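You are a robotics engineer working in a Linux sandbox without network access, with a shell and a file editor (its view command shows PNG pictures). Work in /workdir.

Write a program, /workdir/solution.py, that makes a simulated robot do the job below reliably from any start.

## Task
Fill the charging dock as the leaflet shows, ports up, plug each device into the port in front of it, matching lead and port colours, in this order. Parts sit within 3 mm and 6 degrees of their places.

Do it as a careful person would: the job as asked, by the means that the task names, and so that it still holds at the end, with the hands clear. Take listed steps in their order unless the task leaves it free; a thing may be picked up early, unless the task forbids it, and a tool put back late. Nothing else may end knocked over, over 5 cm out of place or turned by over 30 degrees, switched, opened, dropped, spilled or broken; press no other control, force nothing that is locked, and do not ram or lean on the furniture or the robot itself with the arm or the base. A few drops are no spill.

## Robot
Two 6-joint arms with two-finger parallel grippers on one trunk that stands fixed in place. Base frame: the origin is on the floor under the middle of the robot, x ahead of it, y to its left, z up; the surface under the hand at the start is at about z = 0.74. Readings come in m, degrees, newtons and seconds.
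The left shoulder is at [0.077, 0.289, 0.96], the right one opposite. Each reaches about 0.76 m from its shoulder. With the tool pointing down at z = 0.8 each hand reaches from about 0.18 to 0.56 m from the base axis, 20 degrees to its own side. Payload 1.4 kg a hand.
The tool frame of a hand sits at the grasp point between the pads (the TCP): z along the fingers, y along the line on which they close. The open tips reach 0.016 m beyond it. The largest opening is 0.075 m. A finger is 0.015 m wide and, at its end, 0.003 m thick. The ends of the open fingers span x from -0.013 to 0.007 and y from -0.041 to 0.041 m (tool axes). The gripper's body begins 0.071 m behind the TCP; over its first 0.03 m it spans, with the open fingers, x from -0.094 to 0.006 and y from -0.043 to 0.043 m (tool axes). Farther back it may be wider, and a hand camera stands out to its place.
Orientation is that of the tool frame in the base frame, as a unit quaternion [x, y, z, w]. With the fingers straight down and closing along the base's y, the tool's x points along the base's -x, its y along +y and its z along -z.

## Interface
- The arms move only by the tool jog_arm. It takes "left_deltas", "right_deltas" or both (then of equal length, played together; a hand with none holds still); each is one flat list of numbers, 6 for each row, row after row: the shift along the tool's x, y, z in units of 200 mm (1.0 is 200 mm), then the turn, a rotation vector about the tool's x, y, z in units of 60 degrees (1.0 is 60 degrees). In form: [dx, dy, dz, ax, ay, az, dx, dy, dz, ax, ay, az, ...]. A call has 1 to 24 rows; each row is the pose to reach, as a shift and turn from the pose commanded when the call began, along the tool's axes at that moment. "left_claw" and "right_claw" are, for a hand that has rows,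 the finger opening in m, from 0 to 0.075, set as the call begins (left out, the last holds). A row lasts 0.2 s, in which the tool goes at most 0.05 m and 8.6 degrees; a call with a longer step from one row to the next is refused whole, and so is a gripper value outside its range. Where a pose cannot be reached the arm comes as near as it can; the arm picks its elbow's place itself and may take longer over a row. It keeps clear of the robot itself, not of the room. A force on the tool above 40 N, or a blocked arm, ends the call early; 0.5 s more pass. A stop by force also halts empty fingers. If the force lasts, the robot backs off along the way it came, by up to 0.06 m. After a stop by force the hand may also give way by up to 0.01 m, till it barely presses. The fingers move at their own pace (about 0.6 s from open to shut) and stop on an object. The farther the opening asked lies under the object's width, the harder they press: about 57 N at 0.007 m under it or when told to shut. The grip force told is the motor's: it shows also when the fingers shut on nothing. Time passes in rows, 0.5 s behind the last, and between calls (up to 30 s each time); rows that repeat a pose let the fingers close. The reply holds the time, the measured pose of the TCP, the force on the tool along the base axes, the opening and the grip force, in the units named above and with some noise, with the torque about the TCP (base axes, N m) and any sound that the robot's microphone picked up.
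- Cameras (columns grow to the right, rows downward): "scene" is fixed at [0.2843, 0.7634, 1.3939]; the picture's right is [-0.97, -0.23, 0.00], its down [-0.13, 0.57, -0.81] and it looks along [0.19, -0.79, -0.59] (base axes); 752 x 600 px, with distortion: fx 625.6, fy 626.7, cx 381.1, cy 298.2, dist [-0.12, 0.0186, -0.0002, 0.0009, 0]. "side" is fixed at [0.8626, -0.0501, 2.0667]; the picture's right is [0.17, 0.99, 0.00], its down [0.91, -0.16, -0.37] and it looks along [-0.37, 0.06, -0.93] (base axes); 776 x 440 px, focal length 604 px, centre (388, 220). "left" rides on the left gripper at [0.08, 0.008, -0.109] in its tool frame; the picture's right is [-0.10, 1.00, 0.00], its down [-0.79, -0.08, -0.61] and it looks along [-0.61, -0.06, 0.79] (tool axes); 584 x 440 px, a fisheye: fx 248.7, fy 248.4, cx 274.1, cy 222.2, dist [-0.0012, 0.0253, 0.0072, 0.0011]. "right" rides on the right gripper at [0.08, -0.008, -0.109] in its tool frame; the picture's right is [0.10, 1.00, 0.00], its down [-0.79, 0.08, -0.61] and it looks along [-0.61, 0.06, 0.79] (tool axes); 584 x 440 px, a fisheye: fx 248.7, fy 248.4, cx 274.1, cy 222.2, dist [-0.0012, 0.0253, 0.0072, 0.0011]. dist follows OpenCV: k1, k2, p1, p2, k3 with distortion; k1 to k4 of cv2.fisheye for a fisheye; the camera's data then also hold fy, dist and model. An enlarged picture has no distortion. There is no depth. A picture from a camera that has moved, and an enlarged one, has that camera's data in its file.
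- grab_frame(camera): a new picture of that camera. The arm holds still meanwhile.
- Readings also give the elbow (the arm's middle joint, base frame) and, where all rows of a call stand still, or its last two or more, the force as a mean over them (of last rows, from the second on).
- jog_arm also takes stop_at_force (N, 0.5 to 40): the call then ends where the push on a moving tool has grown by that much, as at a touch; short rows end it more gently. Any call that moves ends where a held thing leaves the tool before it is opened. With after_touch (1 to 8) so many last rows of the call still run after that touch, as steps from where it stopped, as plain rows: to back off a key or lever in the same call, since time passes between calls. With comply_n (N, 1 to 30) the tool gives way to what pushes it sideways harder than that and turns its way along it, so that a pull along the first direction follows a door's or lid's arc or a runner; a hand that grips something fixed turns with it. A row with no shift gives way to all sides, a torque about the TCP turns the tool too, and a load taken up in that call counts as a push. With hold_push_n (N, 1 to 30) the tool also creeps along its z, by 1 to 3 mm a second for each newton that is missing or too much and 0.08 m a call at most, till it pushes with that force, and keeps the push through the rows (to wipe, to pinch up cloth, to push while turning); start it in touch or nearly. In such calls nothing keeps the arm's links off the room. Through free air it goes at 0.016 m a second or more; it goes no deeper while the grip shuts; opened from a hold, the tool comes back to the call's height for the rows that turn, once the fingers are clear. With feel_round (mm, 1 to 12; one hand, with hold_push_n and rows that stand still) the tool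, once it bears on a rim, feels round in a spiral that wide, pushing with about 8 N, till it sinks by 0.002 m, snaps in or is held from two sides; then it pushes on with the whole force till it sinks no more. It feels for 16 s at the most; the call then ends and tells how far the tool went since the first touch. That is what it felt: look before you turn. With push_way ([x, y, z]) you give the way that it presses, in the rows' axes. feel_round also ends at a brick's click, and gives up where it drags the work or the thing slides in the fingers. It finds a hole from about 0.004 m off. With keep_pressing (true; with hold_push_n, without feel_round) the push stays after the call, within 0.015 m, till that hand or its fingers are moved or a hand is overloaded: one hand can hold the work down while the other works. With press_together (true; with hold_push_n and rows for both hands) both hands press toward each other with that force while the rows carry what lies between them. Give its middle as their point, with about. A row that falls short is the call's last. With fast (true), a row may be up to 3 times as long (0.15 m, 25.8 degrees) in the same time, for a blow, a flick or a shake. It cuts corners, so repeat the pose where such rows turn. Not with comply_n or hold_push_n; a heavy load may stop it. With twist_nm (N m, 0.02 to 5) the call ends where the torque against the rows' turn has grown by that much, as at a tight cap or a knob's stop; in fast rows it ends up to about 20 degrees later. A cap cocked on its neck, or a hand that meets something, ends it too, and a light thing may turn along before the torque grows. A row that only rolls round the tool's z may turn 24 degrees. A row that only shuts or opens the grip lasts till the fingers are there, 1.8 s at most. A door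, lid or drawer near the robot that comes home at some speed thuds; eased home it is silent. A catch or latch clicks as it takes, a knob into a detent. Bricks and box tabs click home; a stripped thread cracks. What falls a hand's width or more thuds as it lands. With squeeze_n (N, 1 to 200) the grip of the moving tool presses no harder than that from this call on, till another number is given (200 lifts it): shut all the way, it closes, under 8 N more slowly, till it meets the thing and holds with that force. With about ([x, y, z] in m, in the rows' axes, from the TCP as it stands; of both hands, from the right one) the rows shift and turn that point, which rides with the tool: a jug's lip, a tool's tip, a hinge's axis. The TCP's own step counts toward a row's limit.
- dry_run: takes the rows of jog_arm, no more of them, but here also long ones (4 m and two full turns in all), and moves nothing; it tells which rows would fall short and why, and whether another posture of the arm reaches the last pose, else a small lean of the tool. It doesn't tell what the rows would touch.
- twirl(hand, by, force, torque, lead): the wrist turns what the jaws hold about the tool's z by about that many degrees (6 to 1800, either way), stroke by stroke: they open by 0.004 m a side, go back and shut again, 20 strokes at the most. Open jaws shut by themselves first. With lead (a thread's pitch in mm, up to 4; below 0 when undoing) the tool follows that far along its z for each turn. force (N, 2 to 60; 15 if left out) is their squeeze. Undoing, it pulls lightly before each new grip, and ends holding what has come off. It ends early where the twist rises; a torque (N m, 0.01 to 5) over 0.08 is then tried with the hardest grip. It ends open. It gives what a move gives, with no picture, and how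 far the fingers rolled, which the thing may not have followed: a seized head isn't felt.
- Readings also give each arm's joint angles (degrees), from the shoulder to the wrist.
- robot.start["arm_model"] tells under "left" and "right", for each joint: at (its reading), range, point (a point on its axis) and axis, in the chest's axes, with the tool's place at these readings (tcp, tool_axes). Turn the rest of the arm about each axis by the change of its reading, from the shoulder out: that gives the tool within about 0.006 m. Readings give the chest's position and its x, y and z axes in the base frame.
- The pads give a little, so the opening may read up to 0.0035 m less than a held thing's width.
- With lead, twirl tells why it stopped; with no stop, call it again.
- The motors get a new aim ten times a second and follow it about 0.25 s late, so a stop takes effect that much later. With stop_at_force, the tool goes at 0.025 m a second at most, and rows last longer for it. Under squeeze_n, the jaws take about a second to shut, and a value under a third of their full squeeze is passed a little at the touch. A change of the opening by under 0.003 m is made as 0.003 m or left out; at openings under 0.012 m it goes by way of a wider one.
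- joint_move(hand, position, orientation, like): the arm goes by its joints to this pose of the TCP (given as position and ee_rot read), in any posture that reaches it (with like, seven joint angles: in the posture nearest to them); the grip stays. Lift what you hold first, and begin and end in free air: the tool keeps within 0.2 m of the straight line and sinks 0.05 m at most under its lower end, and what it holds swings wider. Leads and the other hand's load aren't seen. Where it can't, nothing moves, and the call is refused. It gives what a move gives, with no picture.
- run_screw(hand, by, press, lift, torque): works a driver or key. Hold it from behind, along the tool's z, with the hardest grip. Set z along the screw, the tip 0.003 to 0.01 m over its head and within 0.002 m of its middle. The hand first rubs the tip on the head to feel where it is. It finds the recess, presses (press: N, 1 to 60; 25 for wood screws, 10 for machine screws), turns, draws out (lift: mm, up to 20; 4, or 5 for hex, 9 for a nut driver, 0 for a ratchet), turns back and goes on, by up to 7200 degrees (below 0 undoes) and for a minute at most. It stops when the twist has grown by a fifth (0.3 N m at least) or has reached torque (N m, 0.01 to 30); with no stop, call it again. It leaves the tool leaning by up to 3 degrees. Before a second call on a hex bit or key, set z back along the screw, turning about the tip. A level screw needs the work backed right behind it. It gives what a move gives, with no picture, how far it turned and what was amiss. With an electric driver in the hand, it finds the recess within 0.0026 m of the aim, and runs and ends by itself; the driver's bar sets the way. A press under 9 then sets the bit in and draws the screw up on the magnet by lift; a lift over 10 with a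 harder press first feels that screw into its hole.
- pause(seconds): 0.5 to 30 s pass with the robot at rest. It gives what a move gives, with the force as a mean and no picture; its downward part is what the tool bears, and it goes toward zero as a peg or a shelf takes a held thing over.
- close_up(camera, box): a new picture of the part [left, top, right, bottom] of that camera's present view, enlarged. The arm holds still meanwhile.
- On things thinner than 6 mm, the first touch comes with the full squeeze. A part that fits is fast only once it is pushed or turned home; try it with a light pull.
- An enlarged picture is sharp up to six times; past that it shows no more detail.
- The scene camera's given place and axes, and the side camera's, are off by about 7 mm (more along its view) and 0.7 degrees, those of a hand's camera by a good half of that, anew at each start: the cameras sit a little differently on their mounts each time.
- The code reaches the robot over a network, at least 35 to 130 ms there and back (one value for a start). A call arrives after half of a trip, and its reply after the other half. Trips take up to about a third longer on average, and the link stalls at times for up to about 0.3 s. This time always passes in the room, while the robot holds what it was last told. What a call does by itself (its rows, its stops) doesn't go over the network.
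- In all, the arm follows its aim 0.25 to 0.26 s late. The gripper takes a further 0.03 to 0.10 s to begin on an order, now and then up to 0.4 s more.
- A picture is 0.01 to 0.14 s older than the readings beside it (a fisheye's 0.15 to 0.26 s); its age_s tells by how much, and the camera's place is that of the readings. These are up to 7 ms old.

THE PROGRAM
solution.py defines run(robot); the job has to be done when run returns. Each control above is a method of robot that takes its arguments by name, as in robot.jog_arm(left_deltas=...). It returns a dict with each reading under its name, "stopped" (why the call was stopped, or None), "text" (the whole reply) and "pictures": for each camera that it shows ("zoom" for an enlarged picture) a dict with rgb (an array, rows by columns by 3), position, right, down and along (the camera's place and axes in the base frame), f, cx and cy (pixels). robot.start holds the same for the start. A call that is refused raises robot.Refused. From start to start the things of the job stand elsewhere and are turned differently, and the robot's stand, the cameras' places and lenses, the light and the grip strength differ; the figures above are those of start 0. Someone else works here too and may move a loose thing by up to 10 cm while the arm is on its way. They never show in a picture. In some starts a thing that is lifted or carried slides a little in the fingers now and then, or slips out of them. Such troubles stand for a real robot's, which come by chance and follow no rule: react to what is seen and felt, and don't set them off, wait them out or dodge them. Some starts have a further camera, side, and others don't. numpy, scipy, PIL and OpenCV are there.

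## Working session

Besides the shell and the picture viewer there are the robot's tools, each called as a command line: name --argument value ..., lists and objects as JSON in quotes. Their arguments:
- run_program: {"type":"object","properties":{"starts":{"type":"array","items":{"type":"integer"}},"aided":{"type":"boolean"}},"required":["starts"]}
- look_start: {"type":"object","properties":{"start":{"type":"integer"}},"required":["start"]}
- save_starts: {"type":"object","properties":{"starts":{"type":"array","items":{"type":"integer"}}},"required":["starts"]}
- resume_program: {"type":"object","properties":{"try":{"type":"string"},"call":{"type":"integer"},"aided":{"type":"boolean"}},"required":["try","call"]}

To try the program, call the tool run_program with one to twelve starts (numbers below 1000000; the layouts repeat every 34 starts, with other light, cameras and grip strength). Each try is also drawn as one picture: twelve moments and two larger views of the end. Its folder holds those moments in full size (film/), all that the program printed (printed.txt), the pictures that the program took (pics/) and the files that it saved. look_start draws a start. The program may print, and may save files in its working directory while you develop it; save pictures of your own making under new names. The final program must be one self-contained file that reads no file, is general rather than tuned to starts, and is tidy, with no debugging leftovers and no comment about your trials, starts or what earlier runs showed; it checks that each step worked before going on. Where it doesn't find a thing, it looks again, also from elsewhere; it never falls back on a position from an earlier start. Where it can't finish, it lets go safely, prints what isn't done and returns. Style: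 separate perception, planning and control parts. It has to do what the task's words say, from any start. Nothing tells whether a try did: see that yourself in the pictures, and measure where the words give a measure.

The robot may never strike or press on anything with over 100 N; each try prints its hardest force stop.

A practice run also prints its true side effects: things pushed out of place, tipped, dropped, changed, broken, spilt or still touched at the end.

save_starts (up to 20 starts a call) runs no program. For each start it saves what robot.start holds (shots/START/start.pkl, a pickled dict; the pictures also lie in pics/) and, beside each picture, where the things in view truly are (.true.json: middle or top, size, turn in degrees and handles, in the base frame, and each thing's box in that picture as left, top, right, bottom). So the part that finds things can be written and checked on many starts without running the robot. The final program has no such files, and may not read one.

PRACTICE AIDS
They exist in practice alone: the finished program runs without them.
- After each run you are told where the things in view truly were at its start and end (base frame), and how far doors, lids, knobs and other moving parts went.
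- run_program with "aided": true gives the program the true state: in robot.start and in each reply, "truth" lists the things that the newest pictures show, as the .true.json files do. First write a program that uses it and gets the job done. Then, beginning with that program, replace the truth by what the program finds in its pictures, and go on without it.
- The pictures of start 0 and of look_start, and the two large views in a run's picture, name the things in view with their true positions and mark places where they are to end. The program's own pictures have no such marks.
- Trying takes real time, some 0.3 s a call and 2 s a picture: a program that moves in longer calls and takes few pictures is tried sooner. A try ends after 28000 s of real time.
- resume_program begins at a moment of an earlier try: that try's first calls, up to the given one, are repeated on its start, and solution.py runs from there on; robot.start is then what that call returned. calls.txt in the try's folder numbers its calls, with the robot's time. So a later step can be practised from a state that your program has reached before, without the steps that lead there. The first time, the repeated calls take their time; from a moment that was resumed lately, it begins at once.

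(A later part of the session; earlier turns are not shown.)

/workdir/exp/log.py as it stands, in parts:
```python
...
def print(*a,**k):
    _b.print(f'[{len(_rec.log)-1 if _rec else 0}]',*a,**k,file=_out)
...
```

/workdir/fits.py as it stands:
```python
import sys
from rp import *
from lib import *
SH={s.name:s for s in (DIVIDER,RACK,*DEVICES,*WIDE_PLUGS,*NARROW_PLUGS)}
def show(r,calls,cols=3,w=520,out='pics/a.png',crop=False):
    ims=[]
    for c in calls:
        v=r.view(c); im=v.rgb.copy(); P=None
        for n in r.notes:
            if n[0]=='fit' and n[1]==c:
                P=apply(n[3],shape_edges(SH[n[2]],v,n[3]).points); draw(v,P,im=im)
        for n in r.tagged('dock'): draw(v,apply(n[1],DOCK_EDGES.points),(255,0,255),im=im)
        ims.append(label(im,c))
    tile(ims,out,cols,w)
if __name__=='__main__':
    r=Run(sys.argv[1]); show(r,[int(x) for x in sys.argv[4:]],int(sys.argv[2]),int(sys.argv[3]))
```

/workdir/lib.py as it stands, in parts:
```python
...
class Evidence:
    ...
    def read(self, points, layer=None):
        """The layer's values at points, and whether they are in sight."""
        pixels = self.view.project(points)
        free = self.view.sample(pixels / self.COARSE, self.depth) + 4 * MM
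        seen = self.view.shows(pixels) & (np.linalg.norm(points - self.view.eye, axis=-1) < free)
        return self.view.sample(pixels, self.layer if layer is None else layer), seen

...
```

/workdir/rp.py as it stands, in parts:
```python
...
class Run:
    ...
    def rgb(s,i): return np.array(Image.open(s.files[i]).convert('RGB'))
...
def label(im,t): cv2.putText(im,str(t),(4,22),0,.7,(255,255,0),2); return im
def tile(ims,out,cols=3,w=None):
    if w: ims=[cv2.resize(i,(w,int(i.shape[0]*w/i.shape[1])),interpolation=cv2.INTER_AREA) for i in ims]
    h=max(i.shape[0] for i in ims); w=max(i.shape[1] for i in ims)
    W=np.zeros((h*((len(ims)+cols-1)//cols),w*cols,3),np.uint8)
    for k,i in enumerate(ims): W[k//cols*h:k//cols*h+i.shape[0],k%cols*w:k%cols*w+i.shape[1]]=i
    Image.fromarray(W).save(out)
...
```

```bash
cd /workdir && cut -c1-210 runs/032_start66/out.txt | grep -v "home\|anchor\|socket" | head -150
```

```text
[1] [{'name': 'dock divider', 'centre': [0.502, -0.212, 0.79], 'size': [0.005, 0.056, 0.06], 'yaw': -90.0, 'tilt': 0, 'foot_top_z': [0.76, 0.82]}, {'name': 'dock divider', 'centre': [0.502, -0.156, 0.79], 'size
[1] TRUTH first {'name': 'dock divider', 'centre': [0.502, -0.212, 0.79], 'yaw': -90.0, 'tilt': 0, 'foot_top_z': [0.76, 0.82]}
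[1] TRUTH first {'name': 'dock divider', 'centre': [0.502, -0.156, 0.79], 'yaw': -90.0, 'tilt': 0, 'foot_top_z': [0.76, 0.82]}
[1] TRUTH first {'name': 'dock divider', 'centre': [0.502, -0.044, 0.79], 'yaw': -90.0, 'tilt': 1, 'foot_top_z': [0.76, 0.82]}
[1] TRUTH first {'name': 'dock divider', 'centre': [0.502, -0.1, 0.79], 'yaw': -90.0, 'tilt': 1, 'foot_top_z': [0.76, 0.82]}
[1] TRUTH first {'name': 'dock divider', 'centre': [0.502, 0.012, 0.79], 'yaw': -90.0, 'tilt': 1, 'foot_top_z': [0.76, 0.82]}
[1] TRUTH first {'name': 'small phone', 'centre': [0.502, -0.013, 0.816], 'yaw': -90.0, 'tilt': 4, 'foot_top_z': [0.754, 0.878]}
[1] TRUTH first {'name': 'big battery pack', 'centre': [0.502, -0.072, 0.806], 'yaw': 91.0, 'tilt': 0, 'foot_top_z': [0.754, 0.858]}
[1] TRUTH first {'name': 'wide white plug', 'centre': [0.432, -0.072, 0.785], 'yaw': -91.0, 'tilt': 0, 'foot_top_z': [0.767, 0.802]}
[1] TRUTH first {'name': 'narrow white plug', 'centre': [0.317, 0.001, 0.942], 'yaw': 29.0, 'tilt': 42, 'foot_top_z': [0.925, 0.958]}
[1] PUT 0.3 True [497.88 -75.97 851.5 ]
[3]   WATCH 29 28 [-0.24 -0.84  0.48] -0.35
[6]   gauge narrow white plug 1 0.82 78 0.25 [-0.33  0.03 -0.11  0.15  0.17 -0.14]
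[7]   side 0.75 62 [-1.25  0.06 -0.34 -0.01  0.09  0.02]
[7]   align [-1.62 -1.41 10.36  0.    0.36 -0.2 ]
[12]   gauge narrow white plug 1 0.76 72 0.42 [-0.    0.01  0.16  0.05  0.14  0.02]
[13]   side 0.79 70 [-0.82  0.05 -0.27 -0.01 -0.3   0.02]
[18]   dip [-0.56  1.09  6.8   0.19  0.15  0.06] [-2.6  3.1  0.7]
[19]   press 5 0 [-0.95 -0.24  3.85 -0.56  0.57  0.08] [ 2.7 -4.7  9.2] set()
[20]   press 10 0 [ 0.17 -2.91  0.42 -1.22  0.34  0.3 ] [-4.4  2.2 16.2] set()
[21]   press 10 3.5 [-0.57 -3.77 -3.82 -1.4  -0.01  0.25] [-0.9 -2.3 13.7] {'snap'}
[24]   down [-0.7  -0.73  0.74 -0.4   0.57  0.38] [ 0.7  0.  -0.7] True
[29]   measure phone 0.45 26 0.95 [-0.3   0.17 -0.74  0.48  3.16 -2.15]
[31]   measure phone 0.65 61 0.83 [-5.19  1.59 -0.98 -0.23 -0.4  -0.21]
[33]   measure phone 0.4 19 1.0 [-0.31 -0.51  2.02 -2.14  2.77  0.92]
[36]   measure phone 0.5 36 0.98 [-2.05  0.11  4.79 -1.85  2.46  0.95]
[38]   measure phone 0.81 55 0.92 [ 6.56 -3.19 -0.79 -3.47  0.88 -0.85]
[38] LEAN 2.4 True
[39] TRUTH before {'name': 'dock divider', 'centre': [0.502, -0.212, 0.79], 'yaw': -90.0, 'tilt': 0, 'foot_top_z': [0.76, 0.82]}
[39] TRUTH before {'name': 'dock divider', 'centre': [0.502, -0.156, 0.79], 'yaw': -90.0, 'tilt': 0, 'foot_top_z': [0.76, 0.82]}
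[39] TRUTH before {'name': 'dock divider', 'centre': [0.502, -0.044, 0.79], 'yaw': -90.0, 'tilt': 1, 'foot_top_z': [0.76, 0.82]}
[39] TRUTH before {'name': 'dock divider', 'centre': [0.502, -0.1, 0.79], 'yaw': -90.0, 'tilt': 1, 'foot_top_z': [0.76, 0.82]}
[39] TRUTH before {'name': 'dock divider', 'centre': [0.502, 0.012, 0.79], 'yaw': -90.0, 'tilt': 1, 'foot_top_z': [0.76, 0.82]}
[39] TRUTH before {'name': 'small phone', 'centre': [0.502, -0.013, 0.816], 'yaw': -90.0, 'tilt': 4, 'foot_top_z': [0.754, 0.878]}
[39] TRUTH before {'name': 'big battery pack', 'centre': [0.501, -0.072, 0.806], 'yaw': 90.0, 'tilt': 0, 'foot_top_z': [0.754, 0.858]}
[39] TRUTH before {'name': 'wide white plug', 'centre': [0.432, -0.072, 0.785], 'yaw': -90.0, 'tilt': 1, 'foot_top_z': [0.767, 0.802]}
[39] TRUTH before {'name': 'narrow white plug', 'centre': [0.501, -0.072, 0.868], 'yaw': 90.0, 'tilt': 1, 'foot_top_z': [0.852, 0.884]}
[46]   nudged [  2.25 -10.6   -0.15   0.1    0.3   -0.05] [3.  3.  0.8]
[50] TRUTH after {'name': 'dock divider', 'centre': [0.502, -0.212, 0.79], 'yaw': -90.0, 'tilt': 0, 'foot_top_z': [0.76, 0.82]}
[50] TRUTH after {'name': 'dock divider', 'centre': [0.502, -0.156, 0.79], 'yaw': -90.0, 'tilt': 0, 'foot_top_z': [0.76, 0.82]}
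[50] TRUTH after {'name': 'dock divider', 'centre': [0.502, -0.044, 0.79], 'yaw': -90.0, 'tilt': 1, 'foot_top_z': [0.76, 0.82]}
[50] TRUTH after {'name': 'dock divider', 'centre': [0.502, -0.1, 0.79], 'yaw': -90.0, 'tilt': 1, 'foot_top_z': [0.76, 0.82]}
[50] TRUTH after {'name': 'dock divider', 'centre': [0.502, 0.012, 0.79], 'yaw': -90.0, 'tilt': 0, 'foot_top_z': [0.76, 0.82]}
[50] TRUTH after {'name': 'small phone', 'centre': [0.502, -0.016, 0.816], 'yaw': -90.0, 'tilt': 0, 'foot_top_z': [0.754, 0.878]}
[50] TRUTH after {'name': 'big battery pack', 'centre': [0.501, -0.072, 0.806], 'yaw': 90.0, 'tilt': 0, 'foot_top_z': [0.754, 0.858]}
[50] TRUTH after {'name': 'wide white plug', 'centre': [0.432, -0.072, 0.785], 'yaw': -90.0, 'tilt': 1, 'foot_top_z': [0.767, 0.802]}
[50] TRUTH after {'name': 'narrow white plug', 'centre': [0.501, -0.072, 0.868], 'yaw': 90.0, 'tilt': 1, 'foot_top_z': [0.852, 0.884]}
[52]   measure phone 0.66 35 1.0 [-0.01  0.11 -0.02  0.11 -0.19  0.79]
[54]   measure phone 0.94 61 0.92 [ 0.1  -0.09 -1.54 -0.74  0.2  -0.74]
[54] LEAN 0.7 True
[57] TRUTH later {'name': 'dock divider', 'centre': [0.502, -0.212, 0.79], 'yaw': -90.0, 'tilt': 0, 'foot_top_z': [0.76, 0.82]}
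[57] TRUTH later {'name': 'dock divider', 'centre': [0.502, -0.156, 0.79], 'yaw': -90.0, 'tilt': 0, 'foot_top_z': [0.76, 0.82]}
[57] TRUTH later {'name': 'dock divider', 'centre': [0.502, -0.044, 0.79], 'yaw': -90.0, 'tilt': 1, 'foot_top_z': [0.76, 0.82]}
[57] TRUTH later {'name': 'dock divider', 'centre': [0.502, -0.1, 0.79], 'yaw': -90.0, 'tilt': 1, 'foot_top_z': [0.76, 0.82]}
[57] TRUTH later {'name': 'dock divider', 'centre': [0.502, 0.012, 0.79], 'yaw': -90.0, 'tilt': 0, 'foot_top_z': [0.76, 0.82]}
[57] TRUTH later {'name': 'small phone', 'centre': [0.502, -0.016, 0.816], 'yaw': -90.0, 'tilt': 0, 'foot_top_z': [0.754, 0.878]}
[57] TRUTH later {'name': 'big battery pack', 'centre': [0.501, -0.072, 0.806], 'yaw': 90.0, 'tilt': 0, 'foot_top_z': [0.754, 0.858]}
[57] TRUTH later {'name': 'wide white plug', 'centre': [0.432, -0.072, 0.785], 'yaw': -90.0, 'tilt': 1, 'foot_top_z': [0.767, 0.802]}
[57] TRUTH later {'name': 'narrow white plug', 'centre': [0.501, -0.072, 0.868], 'yaw': 90.0, 'tilt': 1, 'foot_top_z': [0.852, 0.884]}
[70]   spot blue [ 590.   -266.25  744.  ]
[75]   plug wide blue plug 1.36 [ 557.18 -236.68  748.1 ] [-0.22 -0.98  0.  ] -0.87
[75]   plug narrow blue plug 1.36 [ 593.73 -247.96  746.47] [-0.25 -0.97  0.  ] -0.87
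[75] PICK wide blue plug 8.1 right [-102.72   37.      0.  ] 0.016
[77]   measure wide blue plug 0.76 120 1.0 [  0.19  -0.     1.36   0.84   2.1  -27.77]
[82]   gripped 16.1 16.8 [ 1.  -0.7  4. ]
[84]   examine 16.1 [0.69] [-0.46  0.26 -0.84  0.68  0.12  0.05]
[84] PUT 0.6 True [ 428.01 -132.13  767.3 ]
[86]   WATCH 64 39 [-0.18  0.84  0.52] -0.37
[89]   gauge wide blue plug 1 0.76 86 0.31 [-0.64 -0.13 -0.03  0.01  0.34 -0.07]
[90]   side 0.69 55 [ 1.06  0.06 -0.16  0.09 -1.43  0.01]
[90]   align [ 0.54 -1.47  9.28  0.46 -0.68  0.21]
[95]   gauge wide blue plug 1 0.67 75 0.44 [-0.63 -0.06  0.21 -0.07  0.3  -0.06]
[96]   side 0.84 65 [ 0.7   0.06 -0.12  0.1  -0.86 -0.15]
[99]   dip [ 0.53 -0.16  7.38 -0.17 -0.02 -0.24] [-3.  -0.4  2.9]
[100]   press 5 0 [-1.06  0.1   3.98  0.03 -0.01  0.12] [-1.4 -1.2  9.4] set()
[101]   press 10 0 [-3.48  0.33  1.65 -0.12  0.45  0.16] [ 1.2 -0.3 10.6] set()
[102]   press 10 3.5 [-3.07 -0.53  1.26 -0.17  0.45  0.01] [2.8 1.9 8.4] set()
[103]   press 15 0 [-6.59 -1.58 -1.28 -0.21  1.12  0.36] [5.  2.2 9.9] set()
[104]   press 20 0 [-8.22 -2.1  -6.73 -0.2   1.84  0.34] [ 8.3  2.5 10.1] {'snap'}
[107]   down [ 0.73 -0.94 -0.27  0.12 -0.32 -0.6 ] [-2.9 -1.3  1.2] True
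[109] DRAW 6.1
[115]   measure wide blue plug 0.81 76 1.0 [ 0.02 -0.24  1.07 -0.39 -2.25 -0.41]
[119]   gripped 16.2 16.8 [-3.3 -2.   1. ]
[120]   pull 10 [ 1.64  0.96  3.07  0.13 -0.11 -0.09] [ -3.8  -2.8 -11.5] {'snap'}
[121]   pull 17 [ 3.51  0.84 10.47  0.31 -0.59  0.19] [-5.9 -1.7 -7.3] {'snap', 'pop'}
[123]   examine 16.1 [0.88] [-0.59  0.23 -0.73  0.46  0.44  0.21]
[126] PUT 0.5 True [ 428.01 -132.13  767.3 ]
[127]   WATCH 107 78 [-0.27  0.84  0.47] -0.35
[131]   gauge wide blue plug 1 0.76 68 1.0 [ 0.02 -0.12 -0.06  0.    0.03  0.1 ]
[132]   side 0.74 70 [ 0.59  0.08 -0.98 -0.1   1.96  0.07]
[132]   align [ 2.11 -1.42  8.86 -0.42  2.05  0.3 ]
[137]   gauge wide blue plug 1 0.78 79 1.0 [-0.19 -0.06  0.35  0.16  0.13 -0.26]
[138]   side 0.62 57 [ 0.3   0.04 -0.47 -0.04  0.4   0.03]
[141]   dip [ 0.75 -0.15  6.86 -0.   -0.06 -0.29] [-4.9 -1.3  4.8]
[142]   press 5 0 [-0.57 -0.27  4.84 -0.08  0.19  0.04] [-0.8  0.5  8.1] set()
[143]   press 10 0 [-1.61 -0.19  1.72 -0.11  0.3   0.15] [ 0.   0.1 10.4] set()
[144]   press 10 3.5 [-1.99 -1.02  0.03  0.09  0.3  -0.15] [-1.3 -0.4  8.2] set()
[145]   press 15 0 [-3.69 -1.29 -2.12 -0.05  0.88 -0.08] [ 1.6  0.6 14.6] {'snap'}
[148]   down [ 0.11 -0.31  0.15 -0.22 -0.28 -0.34] [0.  0.4 2.4] True
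[158]   spot blue [ 366.26 -272.63  744.  ]
[162]   plug narrow blue plug 1.73 [ 350.49 -279.71  747.46] [0.91 0.42 0.  ] -0.5
[162] PICK narrow blue plug 18.2 right [ 24.89 -37.    -0.  ] 0.016
[164]   measure narrow blue plug 0.67 102 0.95 [-0.2  -0.45 -1.25  1.48 -1.88 -6.78]
[168]   gripped 7.0 7.5 [-1.5 -0.8  5.7]
[170]   examine 7.0 [0.67] [0.03 0.14 0.14 0.58 0.05 0.16]
[170] PUT 10.3 False [323.64 -24.4  930.  ]
[170] PASS right [0.7  0.66 0.27] [11.24 -0.   32.81] [-0.8  0.  -0.6]
[175]   offered 0.96 71 [-0.92 -0.98  0.    0.06 -0.37  0.45]
[178]   offered 0.88 65 [ 0.15  0.85  0.74  0.23 -3.3  -0.31]
[180]   taken 12.0 12.9 [-0.5  1.1  0.3]
[183]   examine 12.0 [0.82] [-0.08 -0.09 -0.37 -0.47 -0.05  0.03]
[183] PUT 0.8 True [ 498.01 -131.97  839.5 ]
[185]   WATCH 18 18 [-0.32 -0.8   0.52] -0.32
[188]   gauge narrow blue plug 1 0.71 81 0.97 [-0.1  -0.03  0.01  0.24 -0.01  0.12]
[189]   side 0.55 60 [-8.28  0.73 -2.22  0.02 -0.68  0.17]
[189]   align [-8.3  -5.41  1.41 -0.01 -0.99  0.32]
[191]   gauge narrow blue plug 1 0.47 54 1.0 [ 0.07 -0.58  0.45 -0.06  0.03  0.5 ]
[193]   side 0.59 51 [-0.51 -0.    0.09  0.03  0.18  0.02]
[193]   align [ 0.06  1.25  5.38 -0.32 -0.3   0.35]
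[198]   gauge narrow blue plug 1 0.53 61 0.98 [ 0.2  -0.01 -0.12  0.29 -0.1   0.27]
[199]   side 0.71 70 [ 2.13 -0.76 -0.11  0.06  3.01  0.02]
[204]   dip [-2.84  0.78  7.13  0.71  0.93  0.22] [ 4.3 -4.   3.4]
[205]   press 5 0 [-1.89 -0.66  4.05 -0.07  0.55  0.23] [-5.1  4.2 10.1] set()
[206]   press 10 0 [-0.97 -2.25  0.78 -0.72  0.87  0.43] [-3.2  1.9 17.9] set()
[207]   press 10 3.5 [-2.32 -2.6   1.16 -0.95  1.38  0.68] [-3.8  3.4 15.9] set()
[208]   press 15 0 [-0.   -4.06 -3.76 -1.69  0.64  0.53] [-2.7 -1.  25. ] set()
[209]   press 20 0 [  1.92  -6.18 -11.71  -2.28   0.2    0.43] [-4.8  2.8 28.2] set()
[210]   press 13 5 [-0.86 -4.52 -3.   -1.47  1.15  0.69] [-4.1  2.4 20.3] set()
[211]   press 24 0 [  1.24  -7.32 -13.94  -2.61   0.72   0.74] [-2.2  1.8 33.2] set()
[213]   down [-6.17  0.33  7.38  0.24  1.81  0.99] [  6.7 -10.2   3.9] False
[214]   WATCH 12 12 [-0.09 -0.9   0.42] -0.19
[217]   gauge narrow blue plug 1 0.81 87 1.0 [ 4.5   0.74  3.18  0.94  9.1  -0.26]
[218]   side 0.35 31 [-3.28  0.23 -1.15  0.28 10.28 -0.6 ]
[219]   side 0.46 53 [ -5.46   0.53  -3.76  -1.   -11.79   0.27]
[219]   align [ 5.19 -4.3   5.88  0.66  8.79 -0.08]
Traceback (most recent call last):
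  File "solution.py", line 2705, in align
    self.hover(mouth)
    ~~~~~~~~~~^^^^^^^
  File "solution.py", line 2699, in hover
    arm.play(np.concatenate([line(arm.aim, tools[0], 6 * MM), tools[1:]]))
    ~~~~~~~~^^^^^^^^^^^^^^^^^^^^^^^^^^^^^^^^^^^^^^^^^^^^^^^^^^^^^^^^^^^^^^
  File "solution.py", line 2026, in play
    raise Setback(f"the {self.name} arm was stopped: {reply['stopped'] or 'out of reach'}")
<run_path>.Setback: the left arm was stopped: out of reach
[220] real 1073 cpu 74
```

View /workdir/runs/032_start66/film.png

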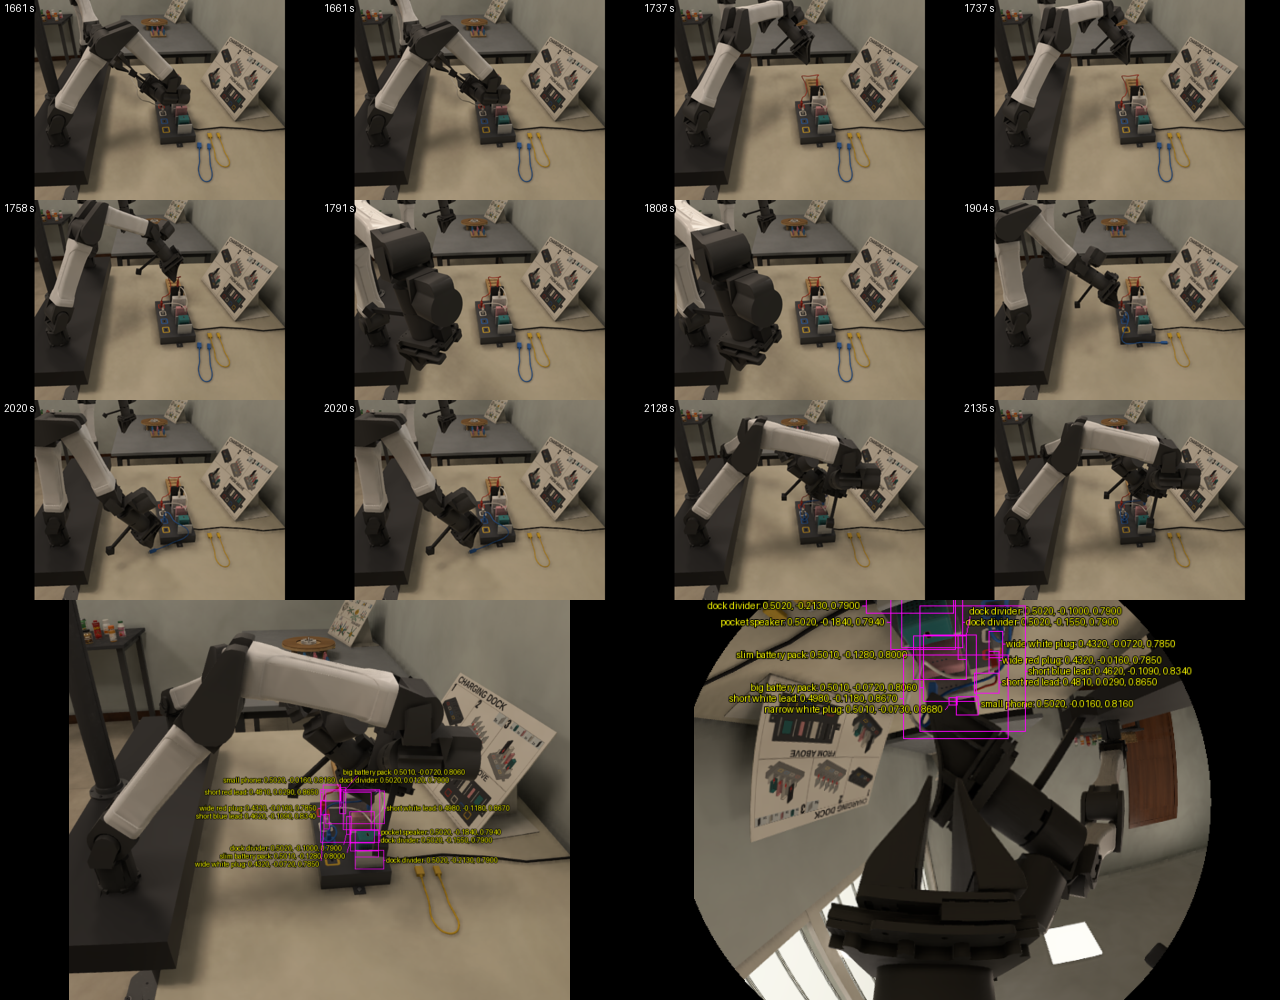

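```bash
cd /workdir && cat mf.py; grep "^\[18[5-9]\]\|^\[19[0-9]\]\|^\[21[4-9]\]" runs/032_start66/out.txt | grep -v home | cut -c1-120; python3 mf.py 032 3 520 66:188 66:189 66:191 66:193 66:198 66:199 66:217 66:218 66:219
```

```text
"""mf.py BATCH cols width start:call ...: fits of several tries in one picture"""
import sys
from fits import *
R={}; ims=[]
for a in sys.argv[4:]:
    s,c=a.split(':'); c=int(c)
    if s not in R: R[s]=Run(sys.argv[1]+'_start'+s)
    r=R[s]; v=r.view(c); im=v.rgb.copy()
    for n in r.notes:
        if n[0]=='fit' and n[1]==c: draw(v,apply(n[3],shape_edges(SH[n[2]],v,n[3]).points),im=im)
    k=max(im.shape[:2]); im=np.pad(im,((0,k-im.shape[0]),(0,k-im.shape[1]),(0,0))); im=cv2.resize(im,(400,400),interpolation=cv2.INTER_AREA)
    ims.append(label(im,a))
tile(ims,'pics/a.png',int(sys.argv[2]),int(sys.argv[3]))
[185]   WATCH 18 18 [-0.32 -0.8   0.52] -0.32
[188]    socket 0.87 4 [-5.5   2.36]
[188]   gauge narrow blue plug 1 0.71 81 0.97 [-0.1  -0.03  0.01  0.24 -0.01  0.12]
[189]    socket 0.96 4 [ 0.23 -0.1 ]
[189]   side 0.55 60 [-8.28  0.73 -2.22  0.02 -0.68  0.17]
[189]   align [-8.3  -5.41  1.41 -0.01 -0.99  0.32]
[191]    socket 0.77 4 [0.56 0.04]
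[191]   gauge narrow blue plug 1 0.47 54 1.0 [ 0.07 -0.58  0.45 -0.06  0.03  0.5 ]
[192]    socket 0.56 3 [-1.12 -1.11]
[192]    anchor 0.49 29 [ 0.09  0.83 -1.64  0.01  0.03  0.  ]
[193]    socket 0.64 3 [-1.2  0.4]
[193]   side 0.59 51 [-0.51 -0.    0.09  0.03  0.18  0.02]
[193]   align [ 0.06  1.25  5.38 -0.32 -0.3   0.35]
[198]    socket 0.6 4 [-2.01 -0.13]
[198]    anchor 0.44 22 [-1.99  1.31  0.14  0.15  0.06  0.27]
[198]   gauge narrow blue plug 1 0.53 61 0.98 [ 0.2  -0.01 -0.12  0.29 -0.1   0.27]
[199]    socket 0.62 3 [-0.03 -0.24]
[199]   side 0.71 70 [ 2.13 -0.76 -0.11  0.06  3.01  0.02]
[214]   WATCH 12 12 [-0.09 -0.9   0.42] -0.19
[217]    socket 0.61 4 [-4.32  2.74]
[217]   gauge narrow blue plug 1 0.81 87 1.0 [ 4.5   0.74  3.18  0.94  9.1  -0.26]
[218]    socket 0.38 4 [ 3.06 -0.27]
[218]    anchor 0.69 45 [-2.04  2.21  0.05  0.01 -0.02  0.  ]
[218]   side 0.35 31 [-3.28  0.23 -1.15  0.28 10.28 -0.6 ]
[219]    socket 0.28 4 [-1.44  1.55]
[219]    anchor 0.67 28 [-0.59 -0.15 -0.28  0.   -0.02  0.01]
[219]   side 0.46 53 [ -5.46   0.53  -3.76  -1.   -11.79   0.27]
[219]   align [ 5.19 -4.3   5.88  0.66  8.79 -0.08]
```

View /workdir/pics/a.png

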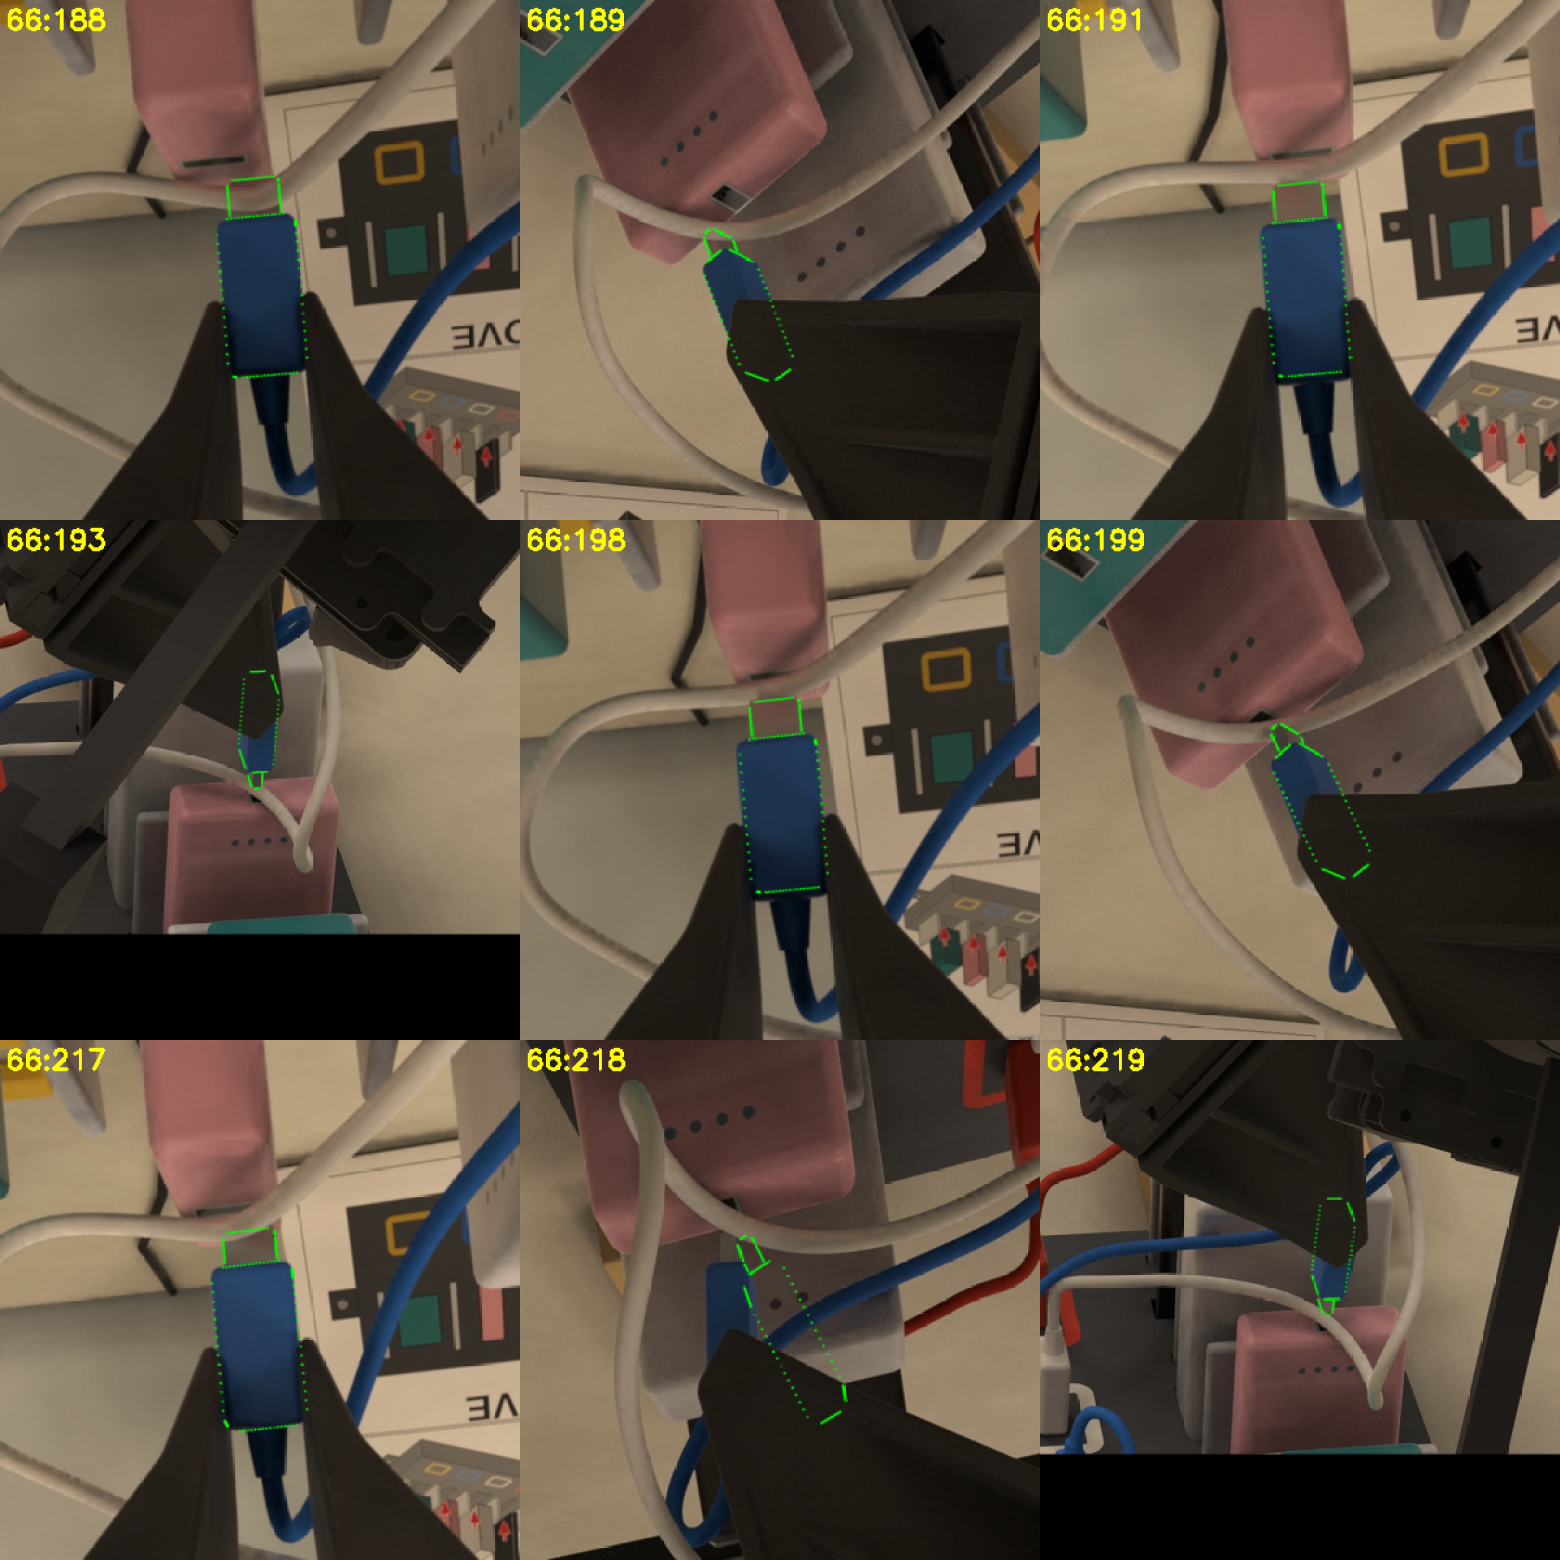

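```bash
cd /workdir && cat > an74.py <<'E'
import glob,re,sys
rows=[]
for d in sorted(sum([glob.glob('runs/'+p) for p in sys.argv[1:]],[])):
    try: L=open(d+'/out.txt').read().splitlines()
    except Exception: continue
    n=0
    for i,l in enumerate(L):
        if ' PUT ' in l: n=0
        if '  dip ' in l:
            n+=1
            j=i
            while 'gauge' not in L[j]: j-=1
            if 'narrow' not in L[j]: continue
            a=j
            while ' home ' not in L[a]: a-=1
            own=[x.split()[2] for x in L[a:j] if 'socket' in x]; side=[x.split()[2] for x in L[j:i] if 'socket' in x]
            k=i
            while k<len(L)-1 and '  down ' not in L[k]: k+=1
            rows.append((float(own[0]) if own else 0,d[5:],L[j].split()[0],L[j].split()[3],'try',n,side,L[k].split()[-1]))
for r in sorted(rows):
    if r[0]<0.85 or r[-1]!='True' or r[5]>1: print(*r)
print(len(rows),sum(r[-1]=='True' for r in rows))
E
python3 an74.py '028*' '029*' '032*'
```

```text
0 028_start38 [850] white try 1 ['1.0'] False
0 028_start44 [1308] yellow try 1 ['0.78', '0.34'] False
0 028_start44 [1332] yellow try 2 ['0.99'] False
0 028_start44 [1361] yellow try 3 ['0.41', '0.32'] False
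0 028_start44 [1389] yellow try 4 ['0.76'] False
0 028_start44 [497] red try 1 [] True
0 028_start50 [1022] blue try 1 ['1.0'] True
0 028_start52 [1063] white try 2 [] False
0 028_start52 [1090] white try 3 ['0.25'] True
0 028_start53 [1125] blue try 1 ['0.99'] True
0 029_start55 [494] red try 1 ['0.56'] True
0 029_start55 [958] blue try 2 [] True
0 029_start56 [1315] yellow try 1 ['1.0'] True
0 029_start64 [736] red try 1 [] True
0 029_start65 [1231] yellow try 1 ['0.78'] True
0 029_start66 [625] red try 1 ['0.25', '0.79'] False
0 029_start67 [1137] yellow try 1 ['0.29', '0.41'] False
0 029_start67 [521] red try 1 ['1.0'] True
0 029_start69 [1163] blue try 1 ['0.62'] False
0 029_start69 [1210] blue try 3 ['0.41'] False
0 029_start69 [1242] blue try 4 [] False
0 029_start69 [1268] blue try 5 ['0.86'] False
0 029_start69 [1298] blue try 1 [] False
0 029_start69 [853] white try 1 ['0.99'] True
0.22 028_start53 [1308] yellow try 1 ['1.0'] True
0.24 028_start36 [636] red try 1 ['0.97'] False
0.3 028_start36 [664] red try 2 [] False
0.3 028_start53 [653] red try 1 ['0.48', '0.97'] True
0.31 028_start50 [555] red try 1 ['1.0'] True
0.34 029_start66 [1264] blue try 1 ['0.41', '1.0'] False
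0.36 029_start55 [932] blue try 1 ['0.52'] False
0.4 029_start60 [489] red try 1 ['1.0'] True
0.43 028_start52 [1038] white try 1 ['0.31'] False
0.44 028_start44 [1063] yellow try 1 ['1.0', '0.14'] False
0.46 028_start53 [799] white try 1 ['0.77'] False
0.47 028_start38 [1122] yellow try 1 ['1.0'] True
0.47 028_start51 [513] red try 1 ['1.0'] False
0.47 028_start53 [826] white try 2 ['0.25'] False
0.49 028_start53 [849] white try 3 ['0.58', '0.54'] False
0.5 028_start51 [555] red try 3 ['0.37'] False
0.5 028_start51 [577] red try 4 ['0.59'] False
0.51 029_start66 [696] red try 1 ['0.68'] True
0.57 028_start38 [993] blue try 1 ['1.0'] True
0.58 028_start37 [905] blue try 1 ['0.82'] True
0.59 028_start51 [597] red try 5 ['0.31'] False
0.6 032_start66 [198] blue try 1 ['0.62'] False
0.61 028_start51 [531] red try 2 [] False
0.63 028_start45 [1083] yellow try 1 ['1.0'] True
0.66 028_start44 [1218] blue try 1 ['0.96'] True
0.66 028_start51 [617] red try 6 ['0.57'] True
0.67 029_start65 [628] red try 1 ['0.99'] True
0.68 028_start45 [905] blue try 1 ['0.56', '1.0'] True
0.72 029_start59 [459] red try 1 ['1.0'] True
0.73 028_start52 [977] yellow try 1 ['1.0'] True
0.76 028_start41 [1537] blue try 1 ['1.0'] True
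0.76 028_start53 [872] white try 4 ['1.0'] True
0.76 028_start53 [994] blue try 1 ['0.99'] False
0.76 029_start55 [1103] yellow try 1 ['1.0'] True
0.76 029_start56 [1124] blue try 1 ['1.0'] True
0.78 028_start48 [794] white try 1 ['1.0'] True
0.78 028_start52 [835] blue try 1 ['1.0'] True
0.8 029_start68 [1245] blue try 1 ['1.0'] True
0.81 029_start60 [635] white try 1 ['0.99'] True
0.81 029_start63 [852] blue try 1 ['1.0'] True
0.81 032_start66 [12] white try 1 ['1.0'] True
0.82 029_start63 [473] red try 1 ['1.0'] True
0.83 029_start64 [1335] blue try 1 ['1.0'] True
0.83 029_start67 [1006] blue try 1 ['1.0'] True
0.84 029_start66 [1162] blue try 1 ['0.99'] False
0.86 029_start66 [877] white try 1 ['1.0'] False
0.93 028_start36 [850] white try 2 ['1.0'] True
0.93 029_start56 [1032] blue try 1 ['1.0'] False
0.94 028_start36 [827] white try 1 ['1.0', '0.82'] False
0.98 028_start36 [1469] red try 2 ['1.0'] True
0.98 029_start57 [655] red try 2 ['0.9'] True
0.99 029_start57 [625] red try 1 ['0.94'] False
0.99 029_start68 [997] white try 1 ['0.99', '1.0'] False
1.0 028_start36 [1450] red try 1 ['1.0'] False
1.0 029_start63 [673] white try 1 ['1.0', '0.92'] False
1.0 029_start69 [1187] blue try 2 ['0.61'] False
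1.0 029_start69 [1316] blue try 2 ['1.0'] False
117 78
```

```bash
cd /workdir && cat > an75.py <<'E'
import sys
from fits import *
ims=[]
for a in sys.argv[3:]:
    b,s,c=a.split(':'); c=int(c); r=Run(f'{b}_start{s}')
    for k in (c,c+1):
        if k not in r.files: k=max(x for x in r.files if x<c)
        im=r.rgb(k); h,w=im.shape[:2]; m=max(h,w)
        im=np.pad(im,((0,m-h),(0,m-w),(0,0))); ims.append(label(cv2.resize(im,(320,320),interpolation=cv2.INTER_AREA),f'{s}:{k}'))
tile(ims,'pics/a.png',int(sys.argv[1]),int(sys.argv[2]))
E
python3 an75.py 6 320 028:44:1308 028:52:1038 029:67:1137 029:69:1163 029:69:1298 029:55:932 028:53:799 028:51:513 028:36:636 029:66:625 029:66:1264 028:38:850
```

```text
(no output)
```

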